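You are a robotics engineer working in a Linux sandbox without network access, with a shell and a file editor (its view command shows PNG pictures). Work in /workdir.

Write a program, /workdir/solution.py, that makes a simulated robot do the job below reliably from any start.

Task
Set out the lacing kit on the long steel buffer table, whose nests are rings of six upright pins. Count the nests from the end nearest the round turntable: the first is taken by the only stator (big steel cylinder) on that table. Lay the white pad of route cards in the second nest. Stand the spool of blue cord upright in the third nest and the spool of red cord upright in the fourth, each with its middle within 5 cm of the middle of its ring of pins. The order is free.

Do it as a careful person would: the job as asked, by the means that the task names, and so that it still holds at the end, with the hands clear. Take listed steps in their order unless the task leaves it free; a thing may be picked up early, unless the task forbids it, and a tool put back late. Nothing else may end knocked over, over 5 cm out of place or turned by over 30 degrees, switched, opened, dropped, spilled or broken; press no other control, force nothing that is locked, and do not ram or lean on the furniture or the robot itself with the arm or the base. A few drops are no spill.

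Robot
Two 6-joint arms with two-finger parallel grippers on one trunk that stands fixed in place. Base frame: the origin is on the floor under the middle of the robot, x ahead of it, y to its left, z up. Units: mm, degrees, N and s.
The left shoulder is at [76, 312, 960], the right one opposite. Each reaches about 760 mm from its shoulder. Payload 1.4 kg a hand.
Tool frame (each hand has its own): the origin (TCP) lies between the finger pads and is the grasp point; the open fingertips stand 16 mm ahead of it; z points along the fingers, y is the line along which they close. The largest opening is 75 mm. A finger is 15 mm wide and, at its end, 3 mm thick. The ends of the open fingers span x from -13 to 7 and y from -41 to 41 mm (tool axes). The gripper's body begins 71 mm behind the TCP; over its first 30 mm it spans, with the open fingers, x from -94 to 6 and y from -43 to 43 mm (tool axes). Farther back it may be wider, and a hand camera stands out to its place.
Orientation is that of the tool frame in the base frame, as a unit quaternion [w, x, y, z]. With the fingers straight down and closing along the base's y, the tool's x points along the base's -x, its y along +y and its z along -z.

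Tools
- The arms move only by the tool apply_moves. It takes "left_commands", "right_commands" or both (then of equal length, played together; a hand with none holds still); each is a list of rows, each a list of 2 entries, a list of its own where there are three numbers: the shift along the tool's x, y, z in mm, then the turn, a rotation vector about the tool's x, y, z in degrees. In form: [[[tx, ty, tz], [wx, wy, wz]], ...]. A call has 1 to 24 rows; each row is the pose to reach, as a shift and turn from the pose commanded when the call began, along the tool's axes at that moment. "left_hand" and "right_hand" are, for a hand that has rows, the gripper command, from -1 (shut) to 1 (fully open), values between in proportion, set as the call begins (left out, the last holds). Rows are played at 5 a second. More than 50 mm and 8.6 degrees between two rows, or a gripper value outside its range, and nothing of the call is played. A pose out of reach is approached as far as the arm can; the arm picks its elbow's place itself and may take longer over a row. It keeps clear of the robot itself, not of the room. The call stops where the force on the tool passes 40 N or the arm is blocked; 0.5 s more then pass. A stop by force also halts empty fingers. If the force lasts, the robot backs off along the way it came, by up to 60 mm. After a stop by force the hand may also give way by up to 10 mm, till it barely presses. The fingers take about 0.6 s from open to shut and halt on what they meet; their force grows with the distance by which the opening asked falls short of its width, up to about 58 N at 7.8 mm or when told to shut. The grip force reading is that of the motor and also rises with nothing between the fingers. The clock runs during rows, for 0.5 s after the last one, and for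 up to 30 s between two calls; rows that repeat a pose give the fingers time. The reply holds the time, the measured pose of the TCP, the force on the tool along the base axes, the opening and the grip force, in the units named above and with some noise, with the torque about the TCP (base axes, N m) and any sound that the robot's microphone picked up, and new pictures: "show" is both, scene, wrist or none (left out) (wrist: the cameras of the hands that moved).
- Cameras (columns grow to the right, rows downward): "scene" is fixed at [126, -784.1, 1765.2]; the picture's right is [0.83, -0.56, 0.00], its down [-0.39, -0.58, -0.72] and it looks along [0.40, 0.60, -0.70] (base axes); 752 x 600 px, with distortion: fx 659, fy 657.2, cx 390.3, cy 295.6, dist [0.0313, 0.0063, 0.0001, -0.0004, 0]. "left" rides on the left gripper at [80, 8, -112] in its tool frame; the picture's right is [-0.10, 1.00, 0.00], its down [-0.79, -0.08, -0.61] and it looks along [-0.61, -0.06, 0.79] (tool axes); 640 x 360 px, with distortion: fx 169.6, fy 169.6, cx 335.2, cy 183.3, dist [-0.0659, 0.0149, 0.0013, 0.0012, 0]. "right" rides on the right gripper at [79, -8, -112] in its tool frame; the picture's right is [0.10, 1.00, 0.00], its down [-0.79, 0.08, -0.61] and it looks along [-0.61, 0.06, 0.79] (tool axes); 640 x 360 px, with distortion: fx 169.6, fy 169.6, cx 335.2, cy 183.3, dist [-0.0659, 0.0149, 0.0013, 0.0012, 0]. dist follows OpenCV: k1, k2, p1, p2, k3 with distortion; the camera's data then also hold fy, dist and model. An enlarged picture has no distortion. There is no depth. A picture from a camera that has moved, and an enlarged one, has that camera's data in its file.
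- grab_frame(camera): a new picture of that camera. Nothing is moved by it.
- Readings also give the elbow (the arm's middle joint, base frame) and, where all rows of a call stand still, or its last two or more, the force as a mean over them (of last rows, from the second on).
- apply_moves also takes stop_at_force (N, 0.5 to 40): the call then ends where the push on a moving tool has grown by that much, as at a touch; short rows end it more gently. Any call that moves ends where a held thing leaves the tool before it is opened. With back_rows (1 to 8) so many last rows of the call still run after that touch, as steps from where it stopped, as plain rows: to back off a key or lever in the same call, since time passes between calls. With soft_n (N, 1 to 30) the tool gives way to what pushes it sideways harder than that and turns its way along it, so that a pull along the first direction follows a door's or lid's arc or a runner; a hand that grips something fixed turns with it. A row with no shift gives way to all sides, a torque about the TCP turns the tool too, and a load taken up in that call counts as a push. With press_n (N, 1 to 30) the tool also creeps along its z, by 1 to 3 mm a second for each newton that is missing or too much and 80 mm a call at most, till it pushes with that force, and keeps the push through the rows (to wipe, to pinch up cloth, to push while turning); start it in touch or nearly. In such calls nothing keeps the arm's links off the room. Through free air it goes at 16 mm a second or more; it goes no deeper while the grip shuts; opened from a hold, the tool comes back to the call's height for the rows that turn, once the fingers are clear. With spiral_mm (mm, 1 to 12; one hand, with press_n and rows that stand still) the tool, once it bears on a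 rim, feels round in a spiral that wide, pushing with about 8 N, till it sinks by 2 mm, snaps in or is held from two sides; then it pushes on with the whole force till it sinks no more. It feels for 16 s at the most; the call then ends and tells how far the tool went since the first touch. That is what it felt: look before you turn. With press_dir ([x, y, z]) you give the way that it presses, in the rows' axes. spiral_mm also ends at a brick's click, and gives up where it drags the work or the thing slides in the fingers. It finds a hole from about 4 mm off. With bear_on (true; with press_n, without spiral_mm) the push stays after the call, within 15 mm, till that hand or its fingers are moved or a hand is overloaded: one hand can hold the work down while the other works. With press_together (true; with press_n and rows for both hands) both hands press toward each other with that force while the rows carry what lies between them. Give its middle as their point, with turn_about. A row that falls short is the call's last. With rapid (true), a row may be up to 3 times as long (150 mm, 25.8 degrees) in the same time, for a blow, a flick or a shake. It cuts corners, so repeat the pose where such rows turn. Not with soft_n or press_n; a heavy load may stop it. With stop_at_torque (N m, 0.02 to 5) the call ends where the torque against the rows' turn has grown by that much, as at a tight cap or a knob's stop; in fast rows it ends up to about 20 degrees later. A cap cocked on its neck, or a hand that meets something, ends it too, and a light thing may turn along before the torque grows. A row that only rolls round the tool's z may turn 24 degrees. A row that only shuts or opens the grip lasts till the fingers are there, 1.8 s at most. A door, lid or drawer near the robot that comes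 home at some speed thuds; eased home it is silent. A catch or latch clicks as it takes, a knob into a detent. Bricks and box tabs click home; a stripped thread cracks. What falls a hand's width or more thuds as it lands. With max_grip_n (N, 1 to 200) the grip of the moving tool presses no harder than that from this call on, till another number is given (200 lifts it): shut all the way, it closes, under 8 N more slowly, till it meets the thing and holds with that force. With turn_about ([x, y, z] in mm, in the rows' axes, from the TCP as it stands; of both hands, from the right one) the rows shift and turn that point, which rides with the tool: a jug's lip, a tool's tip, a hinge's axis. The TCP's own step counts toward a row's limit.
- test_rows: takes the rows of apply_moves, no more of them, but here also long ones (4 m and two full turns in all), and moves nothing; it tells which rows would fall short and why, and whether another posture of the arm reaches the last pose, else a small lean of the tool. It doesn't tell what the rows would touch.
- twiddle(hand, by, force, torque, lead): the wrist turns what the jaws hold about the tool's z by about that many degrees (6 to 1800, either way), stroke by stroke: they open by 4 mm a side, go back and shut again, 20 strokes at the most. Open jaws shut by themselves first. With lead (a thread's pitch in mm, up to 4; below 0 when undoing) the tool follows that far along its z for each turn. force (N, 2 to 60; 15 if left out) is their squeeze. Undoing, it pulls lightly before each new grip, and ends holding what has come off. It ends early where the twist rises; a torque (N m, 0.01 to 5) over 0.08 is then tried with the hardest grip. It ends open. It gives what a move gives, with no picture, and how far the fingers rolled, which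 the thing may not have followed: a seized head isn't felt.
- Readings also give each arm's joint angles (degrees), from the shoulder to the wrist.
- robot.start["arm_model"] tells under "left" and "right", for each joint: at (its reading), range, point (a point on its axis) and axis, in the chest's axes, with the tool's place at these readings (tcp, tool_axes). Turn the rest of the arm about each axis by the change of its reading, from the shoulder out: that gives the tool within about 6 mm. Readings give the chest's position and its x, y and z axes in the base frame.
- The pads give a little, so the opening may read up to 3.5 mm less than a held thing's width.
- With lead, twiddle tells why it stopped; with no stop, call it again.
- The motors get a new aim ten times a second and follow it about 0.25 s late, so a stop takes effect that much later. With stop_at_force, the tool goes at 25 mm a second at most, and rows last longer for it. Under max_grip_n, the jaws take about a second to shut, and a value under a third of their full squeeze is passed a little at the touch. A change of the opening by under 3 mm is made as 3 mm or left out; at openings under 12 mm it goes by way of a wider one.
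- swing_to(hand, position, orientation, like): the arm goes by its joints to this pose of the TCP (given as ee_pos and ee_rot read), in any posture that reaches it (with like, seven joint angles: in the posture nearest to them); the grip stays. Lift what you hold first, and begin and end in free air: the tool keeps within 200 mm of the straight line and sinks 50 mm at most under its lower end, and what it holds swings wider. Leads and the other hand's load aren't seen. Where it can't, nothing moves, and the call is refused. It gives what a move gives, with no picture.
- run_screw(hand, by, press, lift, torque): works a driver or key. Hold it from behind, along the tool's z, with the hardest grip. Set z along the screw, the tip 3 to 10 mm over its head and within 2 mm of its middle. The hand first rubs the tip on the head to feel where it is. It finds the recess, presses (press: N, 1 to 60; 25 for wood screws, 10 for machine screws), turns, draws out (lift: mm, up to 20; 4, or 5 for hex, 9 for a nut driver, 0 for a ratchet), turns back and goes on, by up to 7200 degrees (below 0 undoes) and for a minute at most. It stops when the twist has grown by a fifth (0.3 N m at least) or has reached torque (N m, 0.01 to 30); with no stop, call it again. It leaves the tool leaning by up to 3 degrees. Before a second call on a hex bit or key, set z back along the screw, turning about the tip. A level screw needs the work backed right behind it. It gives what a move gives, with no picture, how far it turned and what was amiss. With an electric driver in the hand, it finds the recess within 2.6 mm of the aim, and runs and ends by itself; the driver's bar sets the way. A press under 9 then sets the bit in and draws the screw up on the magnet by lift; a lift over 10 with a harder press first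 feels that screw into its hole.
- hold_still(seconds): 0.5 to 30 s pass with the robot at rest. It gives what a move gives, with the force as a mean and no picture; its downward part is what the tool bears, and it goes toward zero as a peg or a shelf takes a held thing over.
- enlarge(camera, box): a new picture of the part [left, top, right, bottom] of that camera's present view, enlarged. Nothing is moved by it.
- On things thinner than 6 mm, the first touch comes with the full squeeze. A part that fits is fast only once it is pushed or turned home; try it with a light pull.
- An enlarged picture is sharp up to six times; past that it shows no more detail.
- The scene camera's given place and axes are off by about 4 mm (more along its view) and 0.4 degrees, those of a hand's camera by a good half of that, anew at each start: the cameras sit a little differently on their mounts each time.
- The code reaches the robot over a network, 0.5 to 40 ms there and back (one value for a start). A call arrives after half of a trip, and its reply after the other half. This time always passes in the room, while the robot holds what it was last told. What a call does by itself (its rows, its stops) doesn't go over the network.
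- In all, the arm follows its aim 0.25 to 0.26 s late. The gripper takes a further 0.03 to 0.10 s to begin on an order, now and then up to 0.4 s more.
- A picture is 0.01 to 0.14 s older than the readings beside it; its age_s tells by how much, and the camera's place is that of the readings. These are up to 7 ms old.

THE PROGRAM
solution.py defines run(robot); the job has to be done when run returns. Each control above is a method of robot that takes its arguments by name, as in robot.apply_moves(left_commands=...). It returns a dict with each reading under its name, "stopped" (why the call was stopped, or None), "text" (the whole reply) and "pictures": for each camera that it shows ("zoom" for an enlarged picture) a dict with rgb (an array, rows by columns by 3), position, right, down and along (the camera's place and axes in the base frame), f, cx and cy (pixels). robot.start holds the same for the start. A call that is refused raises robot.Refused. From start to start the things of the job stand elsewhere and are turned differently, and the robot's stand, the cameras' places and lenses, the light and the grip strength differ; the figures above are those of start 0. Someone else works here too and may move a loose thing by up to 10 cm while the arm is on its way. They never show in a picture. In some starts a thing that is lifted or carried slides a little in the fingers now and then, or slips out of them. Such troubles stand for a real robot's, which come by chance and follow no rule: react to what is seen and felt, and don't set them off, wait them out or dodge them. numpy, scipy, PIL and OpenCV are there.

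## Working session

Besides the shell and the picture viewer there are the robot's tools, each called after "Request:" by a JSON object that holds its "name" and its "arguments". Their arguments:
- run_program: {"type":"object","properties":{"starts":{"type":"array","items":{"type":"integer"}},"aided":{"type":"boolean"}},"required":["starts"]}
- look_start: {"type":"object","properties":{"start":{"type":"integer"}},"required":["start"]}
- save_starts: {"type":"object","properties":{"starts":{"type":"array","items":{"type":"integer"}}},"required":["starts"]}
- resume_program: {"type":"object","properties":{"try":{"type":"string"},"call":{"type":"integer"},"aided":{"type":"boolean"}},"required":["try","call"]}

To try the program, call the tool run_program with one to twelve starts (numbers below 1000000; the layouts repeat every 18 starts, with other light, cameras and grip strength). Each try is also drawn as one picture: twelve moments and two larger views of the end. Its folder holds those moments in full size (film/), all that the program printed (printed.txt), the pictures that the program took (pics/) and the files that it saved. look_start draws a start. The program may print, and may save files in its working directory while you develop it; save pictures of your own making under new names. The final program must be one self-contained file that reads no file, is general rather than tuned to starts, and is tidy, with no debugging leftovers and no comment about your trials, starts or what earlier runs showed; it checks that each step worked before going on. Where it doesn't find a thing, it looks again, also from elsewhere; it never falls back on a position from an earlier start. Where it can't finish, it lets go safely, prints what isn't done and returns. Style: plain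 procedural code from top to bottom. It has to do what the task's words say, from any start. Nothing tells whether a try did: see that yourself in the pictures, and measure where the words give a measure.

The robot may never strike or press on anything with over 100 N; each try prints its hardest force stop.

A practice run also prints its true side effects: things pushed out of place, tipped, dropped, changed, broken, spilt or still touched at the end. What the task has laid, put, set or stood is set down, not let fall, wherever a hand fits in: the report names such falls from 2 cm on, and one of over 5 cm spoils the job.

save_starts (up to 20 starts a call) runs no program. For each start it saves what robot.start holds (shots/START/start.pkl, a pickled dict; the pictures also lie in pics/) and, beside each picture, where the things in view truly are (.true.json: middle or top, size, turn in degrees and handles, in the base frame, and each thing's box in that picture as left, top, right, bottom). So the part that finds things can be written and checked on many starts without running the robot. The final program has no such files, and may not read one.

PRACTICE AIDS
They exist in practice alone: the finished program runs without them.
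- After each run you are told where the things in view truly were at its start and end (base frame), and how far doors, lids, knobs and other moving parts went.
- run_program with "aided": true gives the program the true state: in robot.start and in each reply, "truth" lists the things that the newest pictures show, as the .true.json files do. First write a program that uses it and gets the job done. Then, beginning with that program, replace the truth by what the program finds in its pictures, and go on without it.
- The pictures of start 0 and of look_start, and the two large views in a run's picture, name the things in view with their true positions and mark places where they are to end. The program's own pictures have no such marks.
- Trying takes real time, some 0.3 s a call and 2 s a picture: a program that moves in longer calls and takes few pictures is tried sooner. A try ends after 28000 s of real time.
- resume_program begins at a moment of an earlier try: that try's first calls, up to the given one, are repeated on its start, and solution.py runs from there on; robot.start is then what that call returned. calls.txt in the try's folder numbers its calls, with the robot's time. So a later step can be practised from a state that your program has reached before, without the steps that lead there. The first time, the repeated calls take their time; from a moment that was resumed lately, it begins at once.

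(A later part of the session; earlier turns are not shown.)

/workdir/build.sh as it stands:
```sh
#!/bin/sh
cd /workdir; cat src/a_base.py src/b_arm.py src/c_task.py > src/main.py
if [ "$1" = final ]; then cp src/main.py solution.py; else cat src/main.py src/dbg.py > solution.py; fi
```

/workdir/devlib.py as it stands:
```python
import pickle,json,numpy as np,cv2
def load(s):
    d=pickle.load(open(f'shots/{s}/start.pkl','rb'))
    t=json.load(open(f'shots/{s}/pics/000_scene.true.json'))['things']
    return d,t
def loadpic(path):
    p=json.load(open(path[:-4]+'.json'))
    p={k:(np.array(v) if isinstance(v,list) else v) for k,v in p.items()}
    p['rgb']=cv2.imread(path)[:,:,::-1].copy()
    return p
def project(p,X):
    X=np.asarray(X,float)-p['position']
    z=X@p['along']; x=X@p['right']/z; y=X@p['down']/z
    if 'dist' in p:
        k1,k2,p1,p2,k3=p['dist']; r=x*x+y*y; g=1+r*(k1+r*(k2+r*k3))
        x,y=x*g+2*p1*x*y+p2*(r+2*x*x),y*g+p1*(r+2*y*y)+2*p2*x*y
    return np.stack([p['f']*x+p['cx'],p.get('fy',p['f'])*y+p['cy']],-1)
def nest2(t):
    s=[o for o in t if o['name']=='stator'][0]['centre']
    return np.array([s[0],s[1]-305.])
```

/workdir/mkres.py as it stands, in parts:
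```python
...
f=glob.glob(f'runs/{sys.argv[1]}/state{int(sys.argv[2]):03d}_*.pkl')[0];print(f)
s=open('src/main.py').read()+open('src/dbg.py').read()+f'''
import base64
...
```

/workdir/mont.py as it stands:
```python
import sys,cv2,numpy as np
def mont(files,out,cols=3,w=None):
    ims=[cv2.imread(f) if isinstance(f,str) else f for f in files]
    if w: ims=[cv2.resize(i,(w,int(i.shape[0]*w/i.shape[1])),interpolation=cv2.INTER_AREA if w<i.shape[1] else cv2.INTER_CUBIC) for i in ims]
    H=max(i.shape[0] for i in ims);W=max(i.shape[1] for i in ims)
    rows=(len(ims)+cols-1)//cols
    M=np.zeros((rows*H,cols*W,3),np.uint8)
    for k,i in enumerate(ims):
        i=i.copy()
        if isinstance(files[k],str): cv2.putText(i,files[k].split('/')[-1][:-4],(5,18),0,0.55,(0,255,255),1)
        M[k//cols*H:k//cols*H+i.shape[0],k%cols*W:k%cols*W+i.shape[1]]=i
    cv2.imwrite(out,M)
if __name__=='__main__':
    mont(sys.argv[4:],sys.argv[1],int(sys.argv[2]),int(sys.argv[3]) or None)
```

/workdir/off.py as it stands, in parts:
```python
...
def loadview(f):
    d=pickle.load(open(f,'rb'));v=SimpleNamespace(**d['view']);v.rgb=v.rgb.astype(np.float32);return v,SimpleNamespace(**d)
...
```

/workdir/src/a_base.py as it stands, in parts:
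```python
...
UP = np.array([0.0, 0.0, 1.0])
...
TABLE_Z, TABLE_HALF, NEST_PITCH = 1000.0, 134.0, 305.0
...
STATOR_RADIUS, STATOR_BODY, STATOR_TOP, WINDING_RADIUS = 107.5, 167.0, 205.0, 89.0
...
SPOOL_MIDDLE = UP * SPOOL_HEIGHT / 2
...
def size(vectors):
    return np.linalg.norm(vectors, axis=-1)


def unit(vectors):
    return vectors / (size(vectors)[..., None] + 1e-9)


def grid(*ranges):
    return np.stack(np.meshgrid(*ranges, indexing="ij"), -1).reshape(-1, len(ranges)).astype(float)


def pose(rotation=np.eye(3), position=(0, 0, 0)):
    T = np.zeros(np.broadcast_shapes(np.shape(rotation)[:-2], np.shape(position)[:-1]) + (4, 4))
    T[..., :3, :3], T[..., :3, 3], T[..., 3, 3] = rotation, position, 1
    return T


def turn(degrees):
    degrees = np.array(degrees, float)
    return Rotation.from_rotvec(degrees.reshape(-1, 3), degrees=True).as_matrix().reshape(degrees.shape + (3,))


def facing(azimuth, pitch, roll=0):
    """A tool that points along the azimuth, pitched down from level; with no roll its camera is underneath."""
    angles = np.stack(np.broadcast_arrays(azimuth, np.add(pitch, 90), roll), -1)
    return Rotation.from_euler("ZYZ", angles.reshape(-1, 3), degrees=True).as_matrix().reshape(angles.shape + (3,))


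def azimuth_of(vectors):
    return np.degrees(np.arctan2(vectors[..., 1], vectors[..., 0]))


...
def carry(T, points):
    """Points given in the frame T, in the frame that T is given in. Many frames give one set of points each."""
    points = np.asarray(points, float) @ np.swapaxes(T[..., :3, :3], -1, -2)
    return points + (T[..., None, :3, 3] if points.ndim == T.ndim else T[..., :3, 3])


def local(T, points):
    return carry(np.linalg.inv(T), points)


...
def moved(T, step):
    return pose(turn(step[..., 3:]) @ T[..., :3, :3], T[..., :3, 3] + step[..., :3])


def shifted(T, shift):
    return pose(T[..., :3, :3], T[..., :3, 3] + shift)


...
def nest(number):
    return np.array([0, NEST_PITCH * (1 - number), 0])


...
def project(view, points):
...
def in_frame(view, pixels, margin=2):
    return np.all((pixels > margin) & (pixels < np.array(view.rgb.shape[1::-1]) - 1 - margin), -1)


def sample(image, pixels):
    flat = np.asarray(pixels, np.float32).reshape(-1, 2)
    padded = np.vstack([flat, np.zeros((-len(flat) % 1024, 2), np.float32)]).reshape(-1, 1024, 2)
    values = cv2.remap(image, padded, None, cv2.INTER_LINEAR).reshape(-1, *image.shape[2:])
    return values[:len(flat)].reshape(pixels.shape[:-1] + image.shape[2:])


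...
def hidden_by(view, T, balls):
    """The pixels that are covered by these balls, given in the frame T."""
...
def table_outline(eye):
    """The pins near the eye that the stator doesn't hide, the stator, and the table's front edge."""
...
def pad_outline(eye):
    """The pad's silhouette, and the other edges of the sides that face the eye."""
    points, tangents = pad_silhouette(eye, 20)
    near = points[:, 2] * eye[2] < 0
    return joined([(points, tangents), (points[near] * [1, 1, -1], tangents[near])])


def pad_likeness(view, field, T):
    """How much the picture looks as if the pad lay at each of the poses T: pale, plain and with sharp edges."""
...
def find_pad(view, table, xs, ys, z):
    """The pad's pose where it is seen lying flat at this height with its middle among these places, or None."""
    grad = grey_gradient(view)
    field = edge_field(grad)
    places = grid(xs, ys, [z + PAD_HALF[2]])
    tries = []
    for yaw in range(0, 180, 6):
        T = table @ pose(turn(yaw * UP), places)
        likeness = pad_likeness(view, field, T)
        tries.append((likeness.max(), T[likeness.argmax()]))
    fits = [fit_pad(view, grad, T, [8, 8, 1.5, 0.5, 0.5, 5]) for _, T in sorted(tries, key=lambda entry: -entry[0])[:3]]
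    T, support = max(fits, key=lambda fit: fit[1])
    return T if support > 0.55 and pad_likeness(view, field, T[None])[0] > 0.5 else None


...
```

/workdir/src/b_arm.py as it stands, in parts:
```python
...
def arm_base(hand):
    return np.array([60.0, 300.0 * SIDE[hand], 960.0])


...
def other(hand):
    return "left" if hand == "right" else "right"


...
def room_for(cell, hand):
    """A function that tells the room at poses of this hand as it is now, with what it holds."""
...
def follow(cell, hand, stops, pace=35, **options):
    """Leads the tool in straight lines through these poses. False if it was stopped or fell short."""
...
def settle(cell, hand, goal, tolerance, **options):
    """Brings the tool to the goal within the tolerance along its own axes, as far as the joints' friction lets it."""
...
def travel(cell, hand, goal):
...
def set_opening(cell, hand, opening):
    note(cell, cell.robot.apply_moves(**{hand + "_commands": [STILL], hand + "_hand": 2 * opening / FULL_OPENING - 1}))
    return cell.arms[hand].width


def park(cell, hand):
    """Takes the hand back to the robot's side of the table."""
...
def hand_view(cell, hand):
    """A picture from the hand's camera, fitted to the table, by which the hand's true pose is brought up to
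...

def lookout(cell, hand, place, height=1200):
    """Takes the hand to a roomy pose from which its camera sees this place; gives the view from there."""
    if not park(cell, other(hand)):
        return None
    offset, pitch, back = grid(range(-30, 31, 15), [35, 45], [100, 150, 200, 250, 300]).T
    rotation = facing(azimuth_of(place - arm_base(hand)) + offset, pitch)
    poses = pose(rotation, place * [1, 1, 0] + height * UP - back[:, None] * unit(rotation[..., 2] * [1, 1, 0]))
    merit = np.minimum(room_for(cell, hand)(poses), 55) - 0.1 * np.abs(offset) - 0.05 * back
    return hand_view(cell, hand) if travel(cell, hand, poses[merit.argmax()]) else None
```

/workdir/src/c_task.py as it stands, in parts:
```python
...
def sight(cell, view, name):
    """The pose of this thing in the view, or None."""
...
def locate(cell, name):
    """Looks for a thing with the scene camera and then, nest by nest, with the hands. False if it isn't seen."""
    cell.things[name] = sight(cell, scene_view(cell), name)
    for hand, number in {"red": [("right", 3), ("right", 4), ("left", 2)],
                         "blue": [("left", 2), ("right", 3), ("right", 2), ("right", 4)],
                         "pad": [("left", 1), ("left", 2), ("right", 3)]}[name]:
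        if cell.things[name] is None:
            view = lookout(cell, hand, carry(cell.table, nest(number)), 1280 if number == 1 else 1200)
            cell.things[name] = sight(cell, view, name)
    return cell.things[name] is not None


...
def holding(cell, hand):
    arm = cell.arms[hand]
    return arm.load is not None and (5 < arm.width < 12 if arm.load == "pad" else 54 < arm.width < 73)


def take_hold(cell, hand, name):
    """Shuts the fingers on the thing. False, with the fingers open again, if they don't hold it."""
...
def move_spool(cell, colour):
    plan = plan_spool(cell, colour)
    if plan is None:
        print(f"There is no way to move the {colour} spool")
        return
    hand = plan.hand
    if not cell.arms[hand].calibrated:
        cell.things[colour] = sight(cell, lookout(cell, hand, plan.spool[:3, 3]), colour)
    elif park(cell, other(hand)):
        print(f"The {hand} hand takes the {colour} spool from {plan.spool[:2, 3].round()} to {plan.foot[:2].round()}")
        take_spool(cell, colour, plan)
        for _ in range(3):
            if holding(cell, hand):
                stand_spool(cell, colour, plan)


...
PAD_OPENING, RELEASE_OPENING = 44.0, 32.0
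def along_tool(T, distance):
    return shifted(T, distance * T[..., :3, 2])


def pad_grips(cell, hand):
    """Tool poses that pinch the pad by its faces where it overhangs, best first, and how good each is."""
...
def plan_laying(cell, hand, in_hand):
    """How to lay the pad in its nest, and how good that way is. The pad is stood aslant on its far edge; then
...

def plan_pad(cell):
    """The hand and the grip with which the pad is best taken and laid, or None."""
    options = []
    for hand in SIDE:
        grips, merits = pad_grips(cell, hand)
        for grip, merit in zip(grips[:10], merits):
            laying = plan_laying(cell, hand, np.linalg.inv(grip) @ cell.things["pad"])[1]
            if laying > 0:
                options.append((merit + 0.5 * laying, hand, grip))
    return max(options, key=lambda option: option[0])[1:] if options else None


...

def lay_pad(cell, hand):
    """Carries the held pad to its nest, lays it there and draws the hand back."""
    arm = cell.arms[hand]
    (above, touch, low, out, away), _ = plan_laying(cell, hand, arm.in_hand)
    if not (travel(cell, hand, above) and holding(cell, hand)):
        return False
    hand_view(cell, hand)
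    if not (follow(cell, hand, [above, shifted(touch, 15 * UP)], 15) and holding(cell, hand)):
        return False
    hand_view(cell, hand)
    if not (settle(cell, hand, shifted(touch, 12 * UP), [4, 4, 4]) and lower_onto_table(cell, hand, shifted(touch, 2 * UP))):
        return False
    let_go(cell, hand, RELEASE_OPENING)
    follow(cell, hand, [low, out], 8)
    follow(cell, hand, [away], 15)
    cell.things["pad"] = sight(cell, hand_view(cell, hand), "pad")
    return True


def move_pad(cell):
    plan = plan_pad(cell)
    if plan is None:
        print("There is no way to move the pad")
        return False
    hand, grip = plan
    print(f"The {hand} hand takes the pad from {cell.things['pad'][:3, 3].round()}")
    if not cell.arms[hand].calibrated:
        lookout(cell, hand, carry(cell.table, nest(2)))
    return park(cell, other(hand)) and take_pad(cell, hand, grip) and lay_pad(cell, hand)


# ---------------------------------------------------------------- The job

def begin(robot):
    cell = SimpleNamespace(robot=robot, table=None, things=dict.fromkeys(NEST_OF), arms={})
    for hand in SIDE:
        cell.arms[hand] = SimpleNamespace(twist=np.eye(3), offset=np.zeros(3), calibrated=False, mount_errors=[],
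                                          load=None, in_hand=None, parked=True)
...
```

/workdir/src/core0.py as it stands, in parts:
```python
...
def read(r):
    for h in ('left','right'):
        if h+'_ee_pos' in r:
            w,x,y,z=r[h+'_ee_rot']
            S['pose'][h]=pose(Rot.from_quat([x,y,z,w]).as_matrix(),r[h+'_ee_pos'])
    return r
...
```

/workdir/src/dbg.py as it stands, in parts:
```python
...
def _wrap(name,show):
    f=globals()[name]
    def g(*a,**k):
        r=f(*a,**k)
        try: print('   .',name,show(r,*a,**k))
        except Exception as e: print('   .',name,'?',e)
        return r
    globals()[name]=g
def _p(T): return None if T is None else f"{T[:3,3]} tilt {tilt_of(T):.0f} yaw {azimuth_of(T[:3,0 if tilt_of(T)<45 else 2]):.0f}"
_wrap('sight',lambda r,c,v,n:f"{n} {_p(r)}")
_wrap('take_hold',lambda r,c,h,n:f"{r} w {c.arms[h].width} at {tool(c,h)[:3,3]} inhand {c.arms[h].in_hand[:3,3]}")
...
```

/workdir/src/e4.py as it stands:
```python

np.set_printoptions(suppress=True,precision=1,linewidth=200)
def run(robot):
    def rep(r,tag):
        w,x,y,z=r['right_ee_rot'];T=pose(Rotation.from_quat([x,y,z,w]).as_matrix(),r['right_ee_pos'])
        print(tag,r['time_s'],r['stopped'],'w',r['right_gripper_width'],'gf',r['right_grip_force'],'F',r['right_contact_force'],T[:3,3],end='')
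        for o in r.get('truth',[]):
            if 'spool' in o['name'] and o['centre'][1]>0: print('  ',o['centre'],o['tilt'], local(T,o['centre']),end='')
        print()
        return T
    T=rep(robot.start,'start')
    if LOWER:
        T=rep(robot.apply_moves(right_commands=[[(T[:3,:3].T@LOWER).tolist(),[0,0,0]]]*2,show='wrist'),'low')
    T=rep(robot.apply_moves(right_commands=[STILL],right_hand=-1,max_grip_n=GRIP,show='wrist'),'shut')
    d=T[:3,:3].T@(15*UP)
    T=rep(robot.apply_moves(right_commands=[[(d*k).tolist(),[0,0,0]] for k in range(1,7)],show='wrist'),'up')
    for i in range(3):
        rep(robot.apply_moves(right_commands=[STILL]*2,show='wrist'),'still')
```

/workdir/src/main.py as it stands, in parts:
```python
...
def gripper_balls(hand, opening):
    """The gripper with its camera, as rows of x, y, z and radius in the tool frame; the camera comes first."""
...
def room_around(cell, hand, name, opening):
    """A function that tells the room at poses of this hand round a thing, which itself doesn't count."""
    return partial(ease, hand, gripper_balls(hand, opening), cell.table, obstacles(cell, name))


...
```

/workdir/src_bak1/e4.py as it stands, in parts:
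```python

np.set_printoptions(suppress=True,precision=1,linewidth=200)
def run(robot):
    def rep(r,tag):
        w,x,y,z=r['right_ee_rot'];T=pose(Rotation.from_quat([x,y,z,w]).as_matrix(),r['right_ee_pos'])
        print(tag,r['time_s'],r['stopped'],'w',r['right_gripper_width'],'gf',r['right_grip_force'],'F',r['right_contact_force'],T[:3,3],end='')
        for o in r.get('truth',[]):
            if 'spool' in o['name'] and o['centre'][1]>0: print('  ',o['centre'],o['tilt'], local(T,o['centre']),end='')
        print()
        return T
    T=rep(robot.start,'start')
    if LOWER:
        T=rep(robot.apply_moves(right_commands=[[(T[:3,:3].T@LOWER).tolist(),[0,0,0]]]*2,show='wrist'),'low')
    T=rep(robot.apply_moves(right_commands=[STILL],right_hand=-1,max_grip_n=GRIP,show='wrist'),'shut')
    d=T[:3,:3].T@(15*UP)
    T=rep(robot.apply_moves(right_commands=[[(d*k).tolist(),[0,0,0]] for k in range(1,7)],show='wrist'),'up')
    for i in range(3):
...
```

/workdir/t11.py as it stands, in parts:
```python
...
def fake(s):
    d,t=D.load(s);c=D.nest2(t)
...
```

View /workdir/pics/m.png

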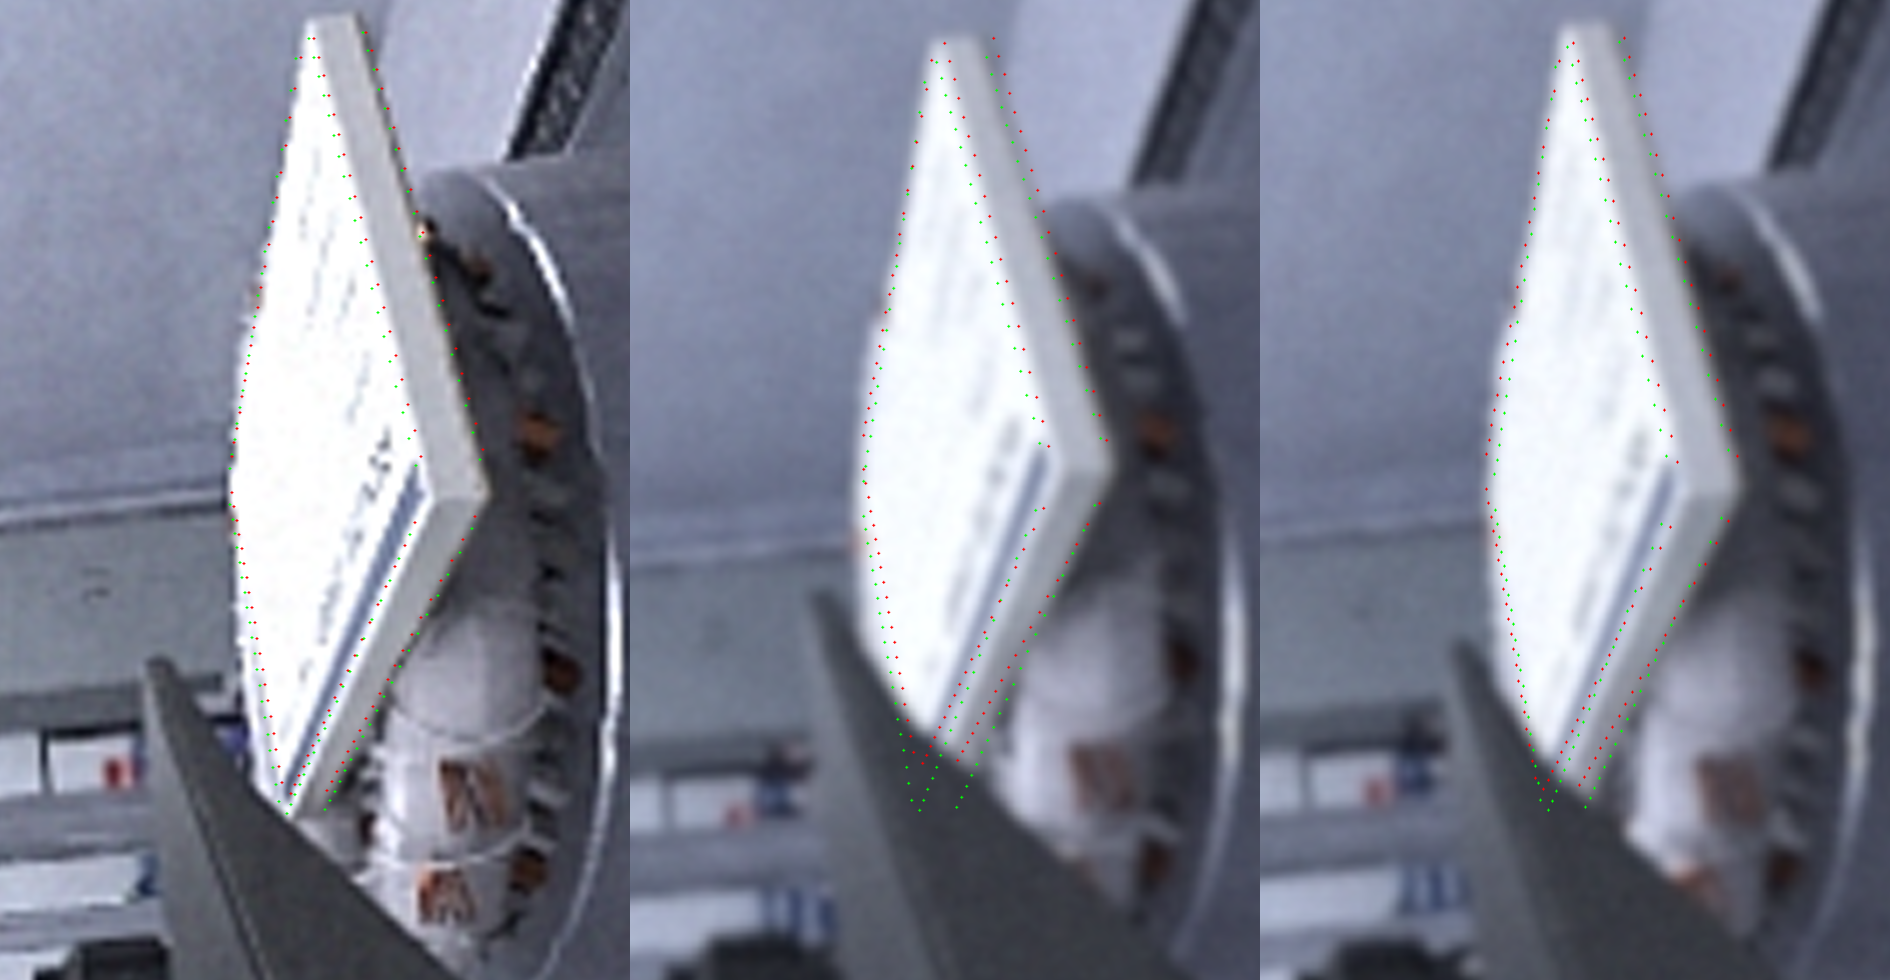

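```bash
cd /workdir; export OMP_NUM_THREADS=1; cat > t15.py <<'E'
exec(open('off.py').read())
import t11
v,d=loadview('runs/012_start2/view024.pkl')
for s in (0,9,13,15,16):
  cell=t11.fake(s);cell.things['red']=cell.table@pose(position=nest(4));cell.things['blue']=cell.table@pose(position=nest(3))
  h,g=plan_pad(cell);P=cell.things['pad']
  for back,up,pit,az in [(75,70,0,0),(75,90,0,12),(60,110,20,12),(60,110,20,20),(50,120,15,15),(50,130,10,12),(40,140,15,15)]:
    T=shifted(along_tool(g,-back),up*UP)@pose(turn([0,-az,0]));T=moved(T,np.r_[0,0,0,pit*unit(np.cross(UP,T[:3,2]))])
    v.pose=T@MOUNT[h];v.eye=v.pose[:3,3];m=hidden_by(v,T,gripper_balls(h,44)[3:]).astype(np.float32)
    px=project(v,carry(P,pad_outline(local(P,v.eye))[0]));tx=project(v,carry(cell.table,table_outline(local(cell.table,v.eye))[0]))
    e=v.eye-P[:3,3]
    print(s,back,up,pit,az,'room %.0f'%room_around(cell,h,None,44)(T),'pad vis %.2f'%(in_frame(v,px)*(sample(m,px)<.5)).mean(),'table',(in_frame(v,tx)*(sample(m,tx)<.5)).sum(),'elev %.0f'%np.degrees(np.arctan2(e[2],size(e[:2]))),px.mean(0))
E
python t15.py
```

```text
0 75 70 0 0 room 50 pad vis 0.82 table 181 elev 13 [386.  141.4]
0 75 90 0 12 room 65 pad vis 1.00 table 165 elev 17 [402.  121.4]
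0 60 110 20 12 room 16 pad vis 0.93 table 201 elev 30 [383.1 121.4]
0 60 110 20 20 room -16 pad vis 0.99 table 185 elev 30 [384.  110.6]
0 50 120 15 15 room 24 pad vis 1.00 table 169 elev 31 [402.9 120.6]
0 50 130 10 12 room 48 pad vis 1.00 table 167 elev 30 [419.  124.8]
0 40 140 15 15 room 27 pad vis 1.00 table 168 elev 35 [420.  122.2]
9 75 70 0 0 room 50 pad vis 0.82 table 181 elev 13 [386.  141.4]
9 75 90 0 12 room 65 pad vis 1.00 table 165 elev 17 [402.  121.4]
9 60 110 20 12 room 5 pad vis 0.93 table 201 elev 30 [383.1 121.4]
9 60 110 20 20 room -37 pad vis 0.99 table 185 elev 30 [384.  110.6]
9 50 120 15 15 room 13 pad vis 1.00 table 169 elev 31 [402.9 120.6]
9 50 130 10 12 room 42 pad vis 1.00 table 167 elev 30 [419.  124.8]
9 40 140 15 15 room 18 pad vis 1.00 table 168 elev 35 [420.  122.2]
13 75 70 0 0 room 50 pad vis 0.82 table 181 elev 13 [386.  141.4]
13 75 90 0 12 room 65 pad vis 1.00 table 165 elev 17 [402.  121.4]
13 60 110 20 12 room 16 pad vis 0.93 table 201 elev 30 [383.1 121.4]
13 60 110 20 20 room -39 pad vis 0.99 table 185 elev 30 [384.  110.6]
13 50 120 15 15 room 35 pad vis 1.00 table 169 elev 31 [402.9 120.6]
13 50 130 10 12 room 55 pad vis 1.00 table 167 elev 30 [419.  124.8]
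13 40 140 15 15 room -41 pad vis 1.00 table 168 elev 35 [420.  122.2]
15 75 70 0 0 room 50 pad vis 0.82 table 181 elev 13 [386.  141.4]
15 75 90 0 12 room 41 pad vis 1.00 table 165 elev 17 [402.  121.4]
15 60 110 20 12 room -37 pad vis 0.93 table 201 elev 30 [383.1 121.4]
15 60 110 20 20 room -99 pad vis 0.99 table 185 elev 30 [384.  110.6]
15 50 120 15 15 room -28 pad vis 1.00 table 169 elev 31 [402.9 120.6]
15 50 130 10 12 room 15 pad vis 1.00 table 167 elev 30 [419.  124.8]
15 40 140 15 15 room -19 pad vis 1.00 table 168 elev 35 [420.  122.2]
16 75 70 0 0 room 50 pad vis 0.82 table 181 elev 13 [386.  141.4]
16 75 90 0 12 room 65 pad vis 1.00 table 165 elev 17 [402.  121.4]
16 60 110 20 12 room 57 pad vis 0.93 table 201 elev 30 [383.1 121.4]
16 60 110 20 20 room 38 pad vis 0.99 table 185 elev 30 [384.  110.6]
16 50 120 15 15 room 58 pad vis 1.00 table 169 elev 31 [402.9 120.6]
16 50 130 10 12 room 70 pad vis 1.00 table 167 elev 30 [419.  124.8]
16 40 140 15 15 room 59 pad vis 1.00 table 168 elev 35 [420.  122.2]
```

```bash
cd /workdir; export OMP_NUM_THREADS=1; python - <<'E'
s=open('src/b_arm.py').read()
a=s.index("def lookout(")
s=s[:a]+'''def lookout(cell, hand, place):
    """Takes the hand to a roomy pose from which its camera looks down on this place, past the fingers, and sees
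    the table under it; gives the view from there."""
    if not park(cell, other(hand)):
        return None
    mount = cell.arms[hand].mount
    offset, pitch, roll, right, down, distance = grid(range(-45, 46, 15), range(5, 50, 10), [-90, 0, 90],
                                                      [-0.5, 0, 0.5], [-0.6, -0.4], [230, 280, 330]).T
    rotation = facing(azimuth_of(place - arm_base(hand)) + offset, pitch, roll)
    in_tool = carry(mount, distance[:, None] * unit(np.column_stack([right, down, np.ones(len(right))])))
    poses = pose(rotation, place) @ pose(position=-in_tool)
    cameras = poses @ mount
    below = local(cameras, place * [1, 1, 0] + TABLE_Z * UP)
    steepness = np.degrees(np.arcsin((cameras[:, 2, 3] - place[2]) / distance))
    merit = np.minimum(room_for(cell, hand)(poses), 50) + 0.7 * np.minimum(steepness, 36)
    merit -= 0.05 * distance + 0.1 * np.abs(offset) + 0.05 * np.abs(roll)
    merit -= 100 * np.any(np.abs(below[:, :2]) > below[:, 2:] * [1.4, 0.85], 1)
    return hand_view(cell, hand) if travel(cell, hand, poses[merit.argmax()]) else None
'''
open('src/b_arm.py','w').write(s)
s=open('src/a_base.py').read()
s=s.replace("[8, 8, 1.5, 0.5, 0.5, 5]","[8, 8, 0.4, 0.3, 0.3, 5]").replace("support > 0.55 and pad_likeness(view, field, T[None])[0] > 0.5","support > 0.42 and pad_likeness(view, field, T[None])[0] > 0.6")
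open('src/a_base.py','w').write(s)
s=open('src/c_task.py').read()
s=s.replace("carry(cell.table, nest(number)), 1280 if number == 1 else 1200)","carry(cell.table, nest(number) + (STATOR_TOP if number == 1 else 30) * UP))")
s=s.replace("lookout(cell, hand, plan.spool[:3, 3])","lookout(cell, hand, carry(plan.spool, SPOOL_MIDDLE))")
a=s.index("def plan_pad(");b=s.index("def lay_pad(")
s=s[:a]+'''def plan_pad(cell, hand):
    """The grip with which the pad is best taken and laid, or None."""
    grips, merits = pad_grips(cell, hand)
    layings = np.array([plan_laying(cell, hand, np.linalg.inv(grip) @ cell.things["pad"])[1] for grip in grips[:10]])
    return grips[(merits[:10] + 0.5 * layings - 100 * (layings < 0)).argmax()] if np.any(layings >= 0) else None


def take_pad(cell, hand, grip):
    """Makes sure that the pad still lies where it was seen, pinches it and lifts it."""
    outside, near = along_tool(grip, -75), along_tool(grip, -45)
    set_opening(cell, hand, PAD_OPENING)
    if not travel(cell, hand, shifted(outside, 85 * UP)):
        return
    seen = sight(cell, hand_view(cell, hand), "pad")
    if seen is None or size(seen[:3, 3] - cell.things["pad"][:3, 3]) > 12:
        print("The pad isn't where it was")
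        cell.things["pad"] = seen
        return
    if (follow(cell, hand, [outside, near], 20) and settle(cell, hand, near, [3, 4, 5]) and hand_view(cell, hand)
            and follow(cell, hand, [near, grip], 12) and settle(cell, hand, grip, [2.5, 2, 3])
            and take_hold(cell, hand, "pad")):
        follow(cell, hand, [shifted(grip, 25 * UP)], 10)
    else:
        follow(cell, hand, [outside], 15)


'''+s[b:]
a=s.index("def move_pad(");b=s.index("# ---------------------------------------------------------------- The job")
s=s[:a]+'''def move_pad(cell):
    place = cell.things["pad"][:3, 3]
    hand = "left" if place[1] > 0 else "right"
    cell.things["pad"] = sight(cell, lookout(cell, hand, place), "pad")
    if cell.things["pad"] is None:
        return
    grip = plan_pad(cell, hand)
    if grip is None:
        print("There is no way to move the pad")
        return
    print(f"The {hand} hand takes the pad from {cell.things['pad'][:3, 3].round()}")
    take_pad(cell, hand, grip)
    for _ in range(3):
        if holding(cell, hand):
            lay_pad(cell, hand)


'''+s[b:]
open('src/c_task.py','w').write(s)
s=open('src/dbg.py').read()
s=s.replace('''_wrap('sight',lambda r,c,v,n:f"{n} {_p(r)}")''','''_wrap('sight',lambda r,c,v,n:f"{n} {_p(r)} rel {None if r is None else local(c.table,r[:3,3])-nest(round(1-local(c.table,r[:3,3])[1]/305))}")''')
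open('src/dbg.py','w').write(s)
E
./build.sh
```

```text
(no output)
```

Request:
{"name": "run_program", "arguments": {"starts": [0,2,13,14]}}

```text
start 0: the program ran to its end; ended at 144 s after 70 calls; force stops 0; side effects: route card was dropped, not set down; pad of route cards was let fall 13 cm into its place; picture: runs/013_start0/film.png
truly, at the start (base frame, mm): lacing cord spool middle [545.0, -128.0, 1039.0], turned -82.0 degrees; buffer table fourth nest top [532.0, -500.0, 1000.0], turned 90.0 degrees; lacing cord spool middle [626.0, 90.0, 1039.0], turned 172.0 degrees; buffer table third nest top [532.0, -195.0, 1000.0], turned 90.0 degrees; pad of route cards middle [530.0, 350.0, 1210.0], turned 90.0 degrees; buffer table second nest top [532.0, 110.0, 1000.0], turned 90.0 degrees; stator middle [532.0, 415.0, 1152.0], turned 78.0 degrees
truly, at the end (base frame, mm): lacing cord spool middle [529.0, -499.0, 1039.0], turned -145.0 degrees; buffer table fourth nest top [532.0, -500.0, 1000.0], turned 90.0 degrees; lacing cord spool middle [606.0, -205.0, 1039.0], turned 123.0 degrees; buffer table third nest top [532.0, -195.0, 1000.0], turned 90.0 degrees; pad of route cards middle [501.0, 263.0, 1063.0], turned 71.0 degrees; buffer table second nest top [532.0, 110.0, 1000.0], turned 90.0 degrees; stator middle [532.0, 415.0, 1152.0], turned 78.0 degrees; short-lead varnished stator middle [58.0, 867.0, 948.0], turned -84.0 degrees
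 az 8 -> [ 524.7 -180.6] p 20 d 20 toolpitch 20 az -46
The left hand takes the blue spool from [637.  85.] to [ 525. -181.]
   . plan_route ends 35 34 least 34
   . view010   . hand_view left True tool [ 580.5   77.1 1144.9] off [ 10.2  -3.  -10. ] tw [1.3 1.2 3.1] w 74.9
   . sight blue [ 642.4   89.  1000. ] tilt 0 yaw 0 rel [ 98.6 -17.5  -0. ]
   . view011   . hand_view left True tool [ 598.1   81.9 1090.7] off [ 11.   -3.  -10.5] tw [1.4 1.3 3.1] w 74.9
   . sight blue [ 634.6   88.5 1000. ] tilt 0 yaw -0 rel [ 90.9 -18.    0. ]
   . view012   . hand_view left True tool [ 614.1   86.9 1084.5] off [11.3 -2.9 -9.9] tw [1.3 1.4 3.1] w 74.9
   . sight blue [ 639.6   88.1 1000. ] tilt 0 yaw 0 rel [ 95.9 -18.4  -0. ]
   . take_hold True w 67.8 at [ 642.2   87.4 1068.8] inhand [64.5  0.8 21.6]
The left arm stopped: it fell short
   . stand_spool at call 50
   . plan_route ends 0 25 least 8
   . view013   . hand_view left True tool [ 519.4 -177.5 1155.9] off [ 10.2  -0.9 -15.6] tw [1.8 2.  2.4] w 67.5
   . held support 0.5153437183781295 [0.6]
   . check_spool True flange [-1.8 -0.1 -6.6] [ 521.6 -176.2 1083.2] tilt 6 yaw -54
   . view014   . hand_view left True tool [ 533.5 -189.5 1072.2] off [  8.9   1.  -18. ] tw [1.6 1.4 2.1] w 67.5
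   . held support 0.5091287653484879 [0.8]
   . check_spool True flange [-4.1 -0.3 -6.3] [ 525.  -181.3 1002.6] tilt 6 yaw -55
   . lower_onto_table True [ 1.3 -1.8 -4. ]
   . view015   . hand_view left True tool [ 490.8 -140.2 1190.6] off [  8.2   2.1 -16.2] tw [1.7 1.2 2.1] w 74.9
   . sight blue None rel None
   . sight blue [ 528.8 -185.1 1000. ] tilt 0 yaw 0 rel [-12.9  12.5   0. ]
   . move_pad at call 59
   . plan_route ends 75 53 least 50
   . view016   . hand_view left True tool [ 479.6  268.9 1326.3] off [11.2 -7.6 -7.3] tw [ 1.1 -1.1  2.3] w 74.9
   . sight pad None rel None
   . sight pad None rel None
   . plan_route ends 78 54 least 54
   . view017   . hand_view left True tool [ 486.   337.  1318.4] off [14.2 -7.5 -7.5] tw [ 1.4 -1.   2. ] w 74.9
   . sight pad None rel None
   . plan_route ends 55 52 least 31
   . view018   . hand_view left True tool [ 502.8  195.9 1146.3] off [ 8.6 -3.1 -5. ] tw [0.9 1.1 2.3] w 74.9
   . sight pad None rel None
   . plan_route ends 34 118 least 36
   . plan_route ends 117 58 least 57
   . view019   . hand_view right True tool [ 499.7 -196.5 1150.1] off [ 8.  -0.7  7.2] tw [ 1.1 -2.6 -1.2] w 74.9
   . sight pad None rel None
   . plan_route ends 58 118 least 57
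not done: ['pad']

start 2: the program ran to its end; ended at 52 s after 26 calls; force stops 0; side effects: spool tipped; spool on the floor; picture: runs/013_start2/film.png
truly, at the start (base frame, mm): lacing cord spool middle [534.0, -169.0, 1039.0], turned 105.0 degrees; buffer table fourth nest top [532.0, -500.0, 1000.0], turned 90.0 degrees; lacing cord spool middle [568.0, 101.0, 1039.0], turned -127.0 degrees; buffer table third nest top [532.0, -195.0, 1000.0], turned 90.0 degrees; pad of route cards middle [530.0, 350.0, 1210.0], turned 90.0 degrees; buffer table second nest top [532.0, 110.0, 1000.0], turned 90.0 degrees; stator middle [532.0, 415.0, 1152.0], turned 78.0 degrees; lacing cord spool middle [532.0, -709.0, 1039.0], turned 90.0 degrees
truly, at the end (base frame, mm): buffer table fourth nest top [532.0, -500.0, 1000.0], turned 90.0 degrees; lacing cord spool middle [568.0, 101.0, 1039.0], turned -127.0 degrees; buffer table third nest top [532.0, -195.0, 1000.0], turned 90.0 degrees; pad of route cards middle [530.0, 350.0, 1210.0], turned 90.0 degrees; buffer table second nest top [532.0, 110.0, 1000.0], turned 90.0 degrees; stator middle [532.0, 415.0, 1152.0], turned 78.0 degrees; lacing cord spool middle [532.0, -709.0, 1039.0], turned 90.0 degrees
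   . sight red [ 527.9 -168.9 1000. ] tilt 0 yaw -0 rel [ 1.8 24.5 -0. ]
   . sight blue [ 558.6  100.8 1000. ] tilt 0 yaw 0 rel [ 35.3 -11.1   0. ]
   . sight pad [ 520.6  351.1 1209.7] tilt 0 yaw 90 rel [ -0.1 -65.4 209.7]
   . move_spool at call 3
   . plan_spool right merit 23.7 take p 50 d 28 toolpitch 50 az 23 -> [ 529.4 -498.4] p 50 d 28 toolpitch 50 az -23
   . plan_route ends 5 63 least 9
   . view001   . hand_view right True tool [ 468.  -179.  1158.2] off [-14.3  -1.5  -2.8] tw [-0.1  0.6  4.2] w 75.1
   . sight red [ 527.7 -167.2 1000. ] tilt 0 yaw 0 rel [ 1.7 26.2 -0. ]
   . move_spool at call 5
   . plan_spool right merit 23.7 take p 50 d 28 toolpitch 50 az 23 -> [ 529.4 -498.4] p 50 d 28 toolpitch 50 az -23
The right hand takes the red spool from [ 528. -167.] to [ 529. -498.]
   . plan_route ends 68 52 least 52
   . view002   . hand_view right True tool [ 472.1 -190.9 1142.9] off [-14.2  -1.3  -2. ] tw [-0.2  0.8  4.2] w 75.1
   . sight red [ 527.3 -167.3 1000. ] tilt 0 yaw -0 rel [ 1.3 26.1 -0. ]
   . view003   . hand_view right True tool [ 485.2 -188.  1082.2] off [-13.4  -3.5  -2.5] tw [-0.2  0.8  4.3] w 75.1
   . sight red [ 527.8 -168.4 1000. ] tilt 0 yaw 0 rel [ 1.8 25.  -0. ]
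   . view004   . hand_view right True tool [ 502.7 -178.4 1073.7] off [-13.3  -3.9  -2.5] tw [-0.2  0.8  4.4] w 75.1
   . sight red [ 527.6 -167.6 1000. ] tilt 0 yaw -0 rel [ 1.6 25.9  0. ]
   . take_hold True w 67.1 at [ 527.9 -168.7 1063.4] inhand [40.2  1.2 49. ]
   . stand_spool at call 15
   . plan_route ends 50 52 least 44
The right arm stopped: stopped in row 12 (right hand): the held thing left the tool; the commanded pose is now the measured one
The red has slipped out of the right hand
   . sight red None rel None
   . plan_route ends 97 74 least 74
   . view005   . hand_view right True tool [ 480.3 -201.8 1151.4] off [-14.2  -2.4  -3. ] tw [0.  0.4 4.2] w 75.1
   . sight red None rel None
   . plan_route ends 78 63 least 63
   . view006   . hand_view right True tool [ 495.3 -465.3 1152.9] off [-9.1  4.6 -3. ] tw [-0.7  0.7  4.6] w 75.1
   . sight red None rel None
   . plan_route ends 56 118 least 61
   . plan_route ends 2 67 least 7
   . view007   . hand_view left True tool [ 465.3  125.7 1144.4] off [-12.4   2.2  -8.6] tw [-1.1  1.2 -2.7] w 75.1
   . sight red None rel None
   . plan_route ends 71 115 least 34
not done: ['red', 'blue', 'pad']

start 13: the program ran to its end; ended at 282 s after 144 calls; force stops 0; side effects: none; picture: runs/013_start13/film.png
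truly, at the start (base frame, mm): lacing cord spool middle [701.0, -153.0, 1039.0], turned -65.0 degrees; buffer table fourth nest top [632.0, -500.0, 1000.0], turned 90.0 degrees; lacing cord spool middle [640.0, 84.0, 1039.0], turned -68.0 degrees; buffer table third nest top [632.0, -195.0, 1000.0], turned 90.0 degrees; pad of route cards middle [630.0, 350.0, 1210.0], turned 90.0 degrees; stator middle [632.0, 415.0, 1152.0], turned 78.0 degrees
truly, at the end (base frame, mm): lacing cord spool middle [609.0, -504.0, 1039.0], turned -74.0 degrees; buffer table fourth nest top [632.0, -500.0, 1000.0], turned 90.0 degrees; lacing cord spool middle [637.0, -193.0, 1039.0], turned -80.0 degrees; buffer table third nest top [632.0, -195.0, 1000.0], turned 90.0 degrees; pad of route cards middle [630.0, 350.0, 1210.0], turned 90.0 degrees; buffer table second nest top [632.0, 110.0, 1000.0], turned 90.0 degrees; stator middle [632.0, 415.0, 1152.0], turned 78.0 degrees
 25 az -24
The right hand takes the blue spool from [602.  85.] to [ 641. -191.]
   . plan_route ends 72 72 least 72
   . view027   . hand_view right True tool [ 547.3   49.6 1152.9] off [ 21.   -2.7 -27.5] tw [ 0.4  4.5 -2.1] w 74.9
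   . sight blue [ 606.2   88.2 1000. ] tilt 0 yaw -0 rel [-35.2 -25.5   0. ]
   . view028   . hand_view right True tool [ 559.6   62.1 1106.7] off [ 21.8  -2.7 -26.6] tw [ 0.4  4.7 -2.3] w 74.9
   . sight blue [ 607.4   88.7 1000. ] tilt 0 yaw -0 rel [-34. -25.   0.]
   . view029   . hand_view right True tool [ 583.2   79.4 1086.6] off [ 20.6  -0.4 -26.6] tw [ 0.2  4.8 -2.3] w 74.9
   . sight blue [ 608.    88.9 1000. ] tilt 0 yaw -0 rel [-33.4 -24.8  -0. ]
   . take_hold True w 69.1 at [ 603.9   87.4 1073.9] inhand [66.8 -1.  29.2]
The right arm stopped: it fell short
   . stand_spool at call 121
   . plan_route ends 29 40 least 31
The right camera can't make out the table
   . view030   . hand_view right False tool [ 631.8 -193.2 1170.1] off [ 20.6  -0.4 -26.6] tw [ 0.2  4.8 -2.3] w 69.1
   . check_spool True flange [-4.9 -0.7  3.9] [ 643.7 -196.8 1098.3] tilt 6 yaw -53
   . view031   . hand_view right True tool [ 631.9 -187.7 1093.5] off [ 17.1  -0.7 -23. ] tw [ 0.4  3.1 -4.1] w 69.1
   . held support 0.5358129275881497 [0.7]
   . check_spool True flange [-1.4  0.2  1.6] [ 629.  -189.4 1018.5] tilt 4 yaw -51
   . lower_onto_table True [ 0.6  1.5 -5. ]
   . view032   . hand_view right True tool [ 593.5 -168.3 1162.5] off [ 17.6   0.7 -22.7] tw [ 1.4  2.1 -4.3] w 74.9
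   . sight blue [ 648.2 -188.5 1000. ] tilt 0 yaw -0 rel [7.4 2.9 0. ]
   . move_pad at call 131
   . plan_route ends 76 118 least 76
   . plan_route ends 120 52 least 44
   . view033   . hand_view left True tool [ 575.3  282.5 1316. ] off [ 12.7   4.1 -14.7] tw [2.5 0.8 3. ] w 74.9
   . sight pad None rel None
   . sight pad None rel None
   . plan_route ends 10 49 least 19
   . view034   . hand_view left True tool [ 582.1  334.6 1311.8] off [ 11.7  -1.2 -12.7] tw [2.6 1.  3.5] w 74.9
   . sight pad None rel None
   . plan_route ends 46 63 least 35
   . view035   . hand_view left True tool [ 605.9  142.5 1154.7] off [ 10.6   4.  -18.1] tw [-2.7 -1.5  3.1] w 74.9
   . sight pad None rel None
   . plan_route ends 65 118 least 55
   . plan_route ends 115 57 least 40
   . view036   . hand_view right True tool [ 573.2 -142.8 1147.5] off [ 16.5   0.5 -24.4] tw [-3.2  1.3 -2.5] w 74.9
   . sight pad None rel None
   . plan_route ends 59 118 least 40
not done: ['pad']

start 14: the program ran to its end; ended at 61 s after 18 calls; force stops 0; side effects: spool tipped; spool was dropped, not set down; lacing cord spool was let fall 5 cm into its place; picture: runs/013_start14/film.png
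truly, at the start (base frame, mm): lacing cord spool middle [526.0, -194.0, 1039.0], turned -4.0 degrees; buffer table fourth nest top [532.0, -500.0, 1000.0], turned 90.0 degrees; lacing cord spool middle [630.0, 89.0, 1039.0], turned -169.0 degrees; buffer table third nest top [532.0, -195.0, 1000.0], turned 90.0 degrees; pad of route cards middle [530.0, 350.0, 1210.0], turned 90.0 degrees; buffer table second nest top [532.0, 110.0, 1000.0], turned 90.0 degrees; stator middle [532.0, 415.0, 1152.0], turned 78.0 degrees
truly, at the end (base frame, mm): lacing cord spool middle [454.0, -207.0, 1035.0], turned -168.0 degrees; buffer table fourth nest top [532.0, -500.0, 1000.0], turned 90.0 degrees; lacing cord spool middle [630.0, 89.0, 1039.0], turned -169.0 degrees; buffer table third nest top [532.0, -195.0, 1000.0], turned 90.0 degrees; pad of route cards middle [530.0, 350.0, 1210.0], turned 90.0 degrees; buffer table second nest top [532.0, 110.0, 1000.0], turned 90.0 degrees; stator middle [532.0, 415.0, 1152.0], turned 78.0 degrees; lacing cord spool middle [532.0, -748.0, 1039.0], turned 90.0 degrees
.5] w 74.9
   . sight red [ 524.7 -196.9 1000. ] tilt 0 yaw -0 rel [-6.3  1.3 -0. ]
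   . move_spool at call 5
   . plan_spool right merit 23.9 take p 50 d 28 toolpitch 50 az 13 -> [ 530.  -503.2] p 50 d 28 toolpitch 50 az -23
The right hand takes the red spool from [ 525. -197.] to [ 530. -503.]
   . plan_route ends 58 57 least 57
   . view002   . hand_view right True tool [ 468.8 -209.6 1133.8] off [ -3.3  -3.5 -13.3] tw [ 3.6  3.7 -1.2] w 74.9
   . sight red [ 524.6 -197.1 1000. ] tilt 0 yaw -0 rel [-6.4  1.1  0. ]
   . view003   . hand_view right True tool [ 477.8 -207.7 1086. ] off [ -2.1  -4.2 -13. ] tw [ 3.6  4.  -1.1] w 74.9
   . sight red [ 528.9 -196.1 1000. ] tilt 0 yaw 0 rel [-2.2  2.1  0. ]
   . view004   . hand_view right True tool [ 502.6 -202.2 1074.6] off [ -2.1  -4.3 -13.1] tw [ 3.6  3.9 -1.1] w 74.9
   . sight red [ 526.7 -196.5 1000. ] tilt 0 yaw -0 rel [-4.4  1.7  0. ]
   . take_hold True w 67.7 at [ 526.5 -196.9 1064.2] inhand [39.6  0.8 49.1]
The right arm stopped: stopped in row 7 (right hand): the held thing left the tool; the commanded pose is now the measured one
The red has slipped out of the right hand
   . sight red [ 444.4 -173.6 1035. ] tilt 90 yaw -78 rel [-86.7  24.3  35. ]
   . move_spool at call 17
   . plan_spool None
There is no way to move the red spool
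   . move_spool at call 17
   . plan_spool None
There is no way to move the red spool
   . move_spool at call 17
   . plan_spool None
There is no way to move the red spool
   . move_spool at call 17
   . plan_spool None
There is no way to move the red spool
   . move_spool at call 17
   . plan_spool None
There is no way to move the red spool
   . move_spool at call 17
   . plan_spool None
There is no way to move the red spool
   . move_spool at call 17
   . plan_spool None
There is no way to move the red spool
   . move_spool at call 17
   . plan_spool None
There is no way to move the red spool
   . move_spool at call 17
   . plan_spool None
There is no way to move the red spool
   . move_spool at call 17
   . plan_spool None
There is no way to move the red spool
   . move_spool at call 17
   . plan_spool None
There is no way to move the red spool
   . move_spool at call 17
   . plan_spool None
There is no way to move the red spool
   . move_spool at call 17
   . plan_spool None
There is no way to move the red spool
   . move_spool at call 17
   . plan_spool None
There is no way to move the red spool
   . plan_route ends 77 118 least 54
not done: ['red', 'blue', 'pad']
```

View /workdir/runs/013_start0/film.png

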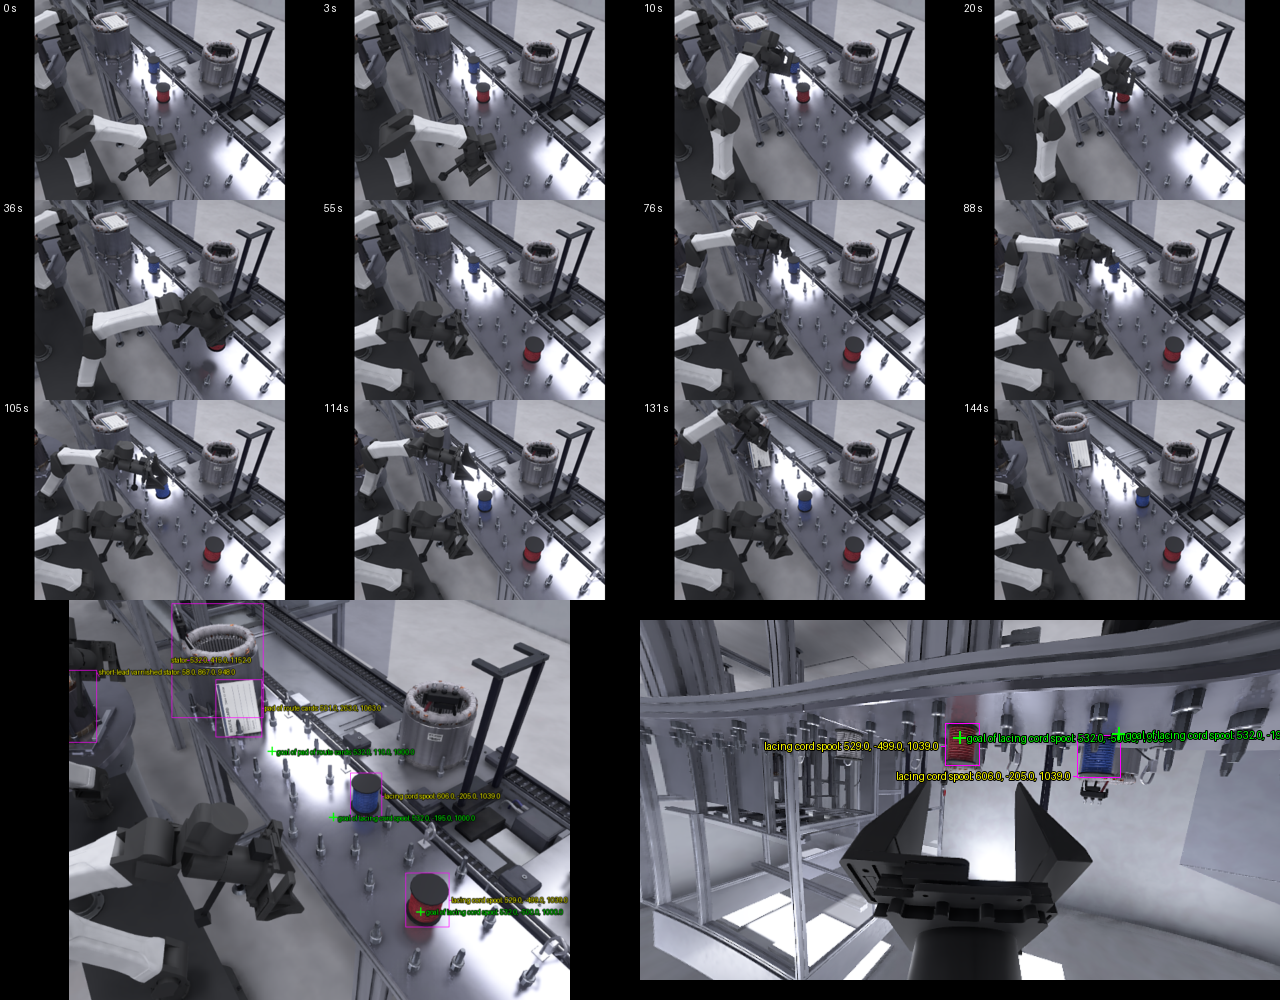

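```bash
cd /workdir; python mont.py pics/m.png 3 640 $(ls runs/013_start0/pics/*_left.png | tail -6) $(ls runs/013_start13/pics/*_left.png | tail -3); python - <<'E'
s=open('src/e4.py').read()
s=s.replace("[0,0,0]]]*2,show='wrist'),'low')","[0,TURN*k/3,0]] for k in (1,2,3,3)],show='wrist'),'low')").replace("(T[:3,:3].T@LOWER)","(T[:3,:3].T@LOWER*k/3)")
open('solution.py','w').write(open('src/main.py').read()+s+"LOWER=np.array([0,0,-24.]);GRIP=200;TURN=12\n")
E
```

```text
(no output)
```

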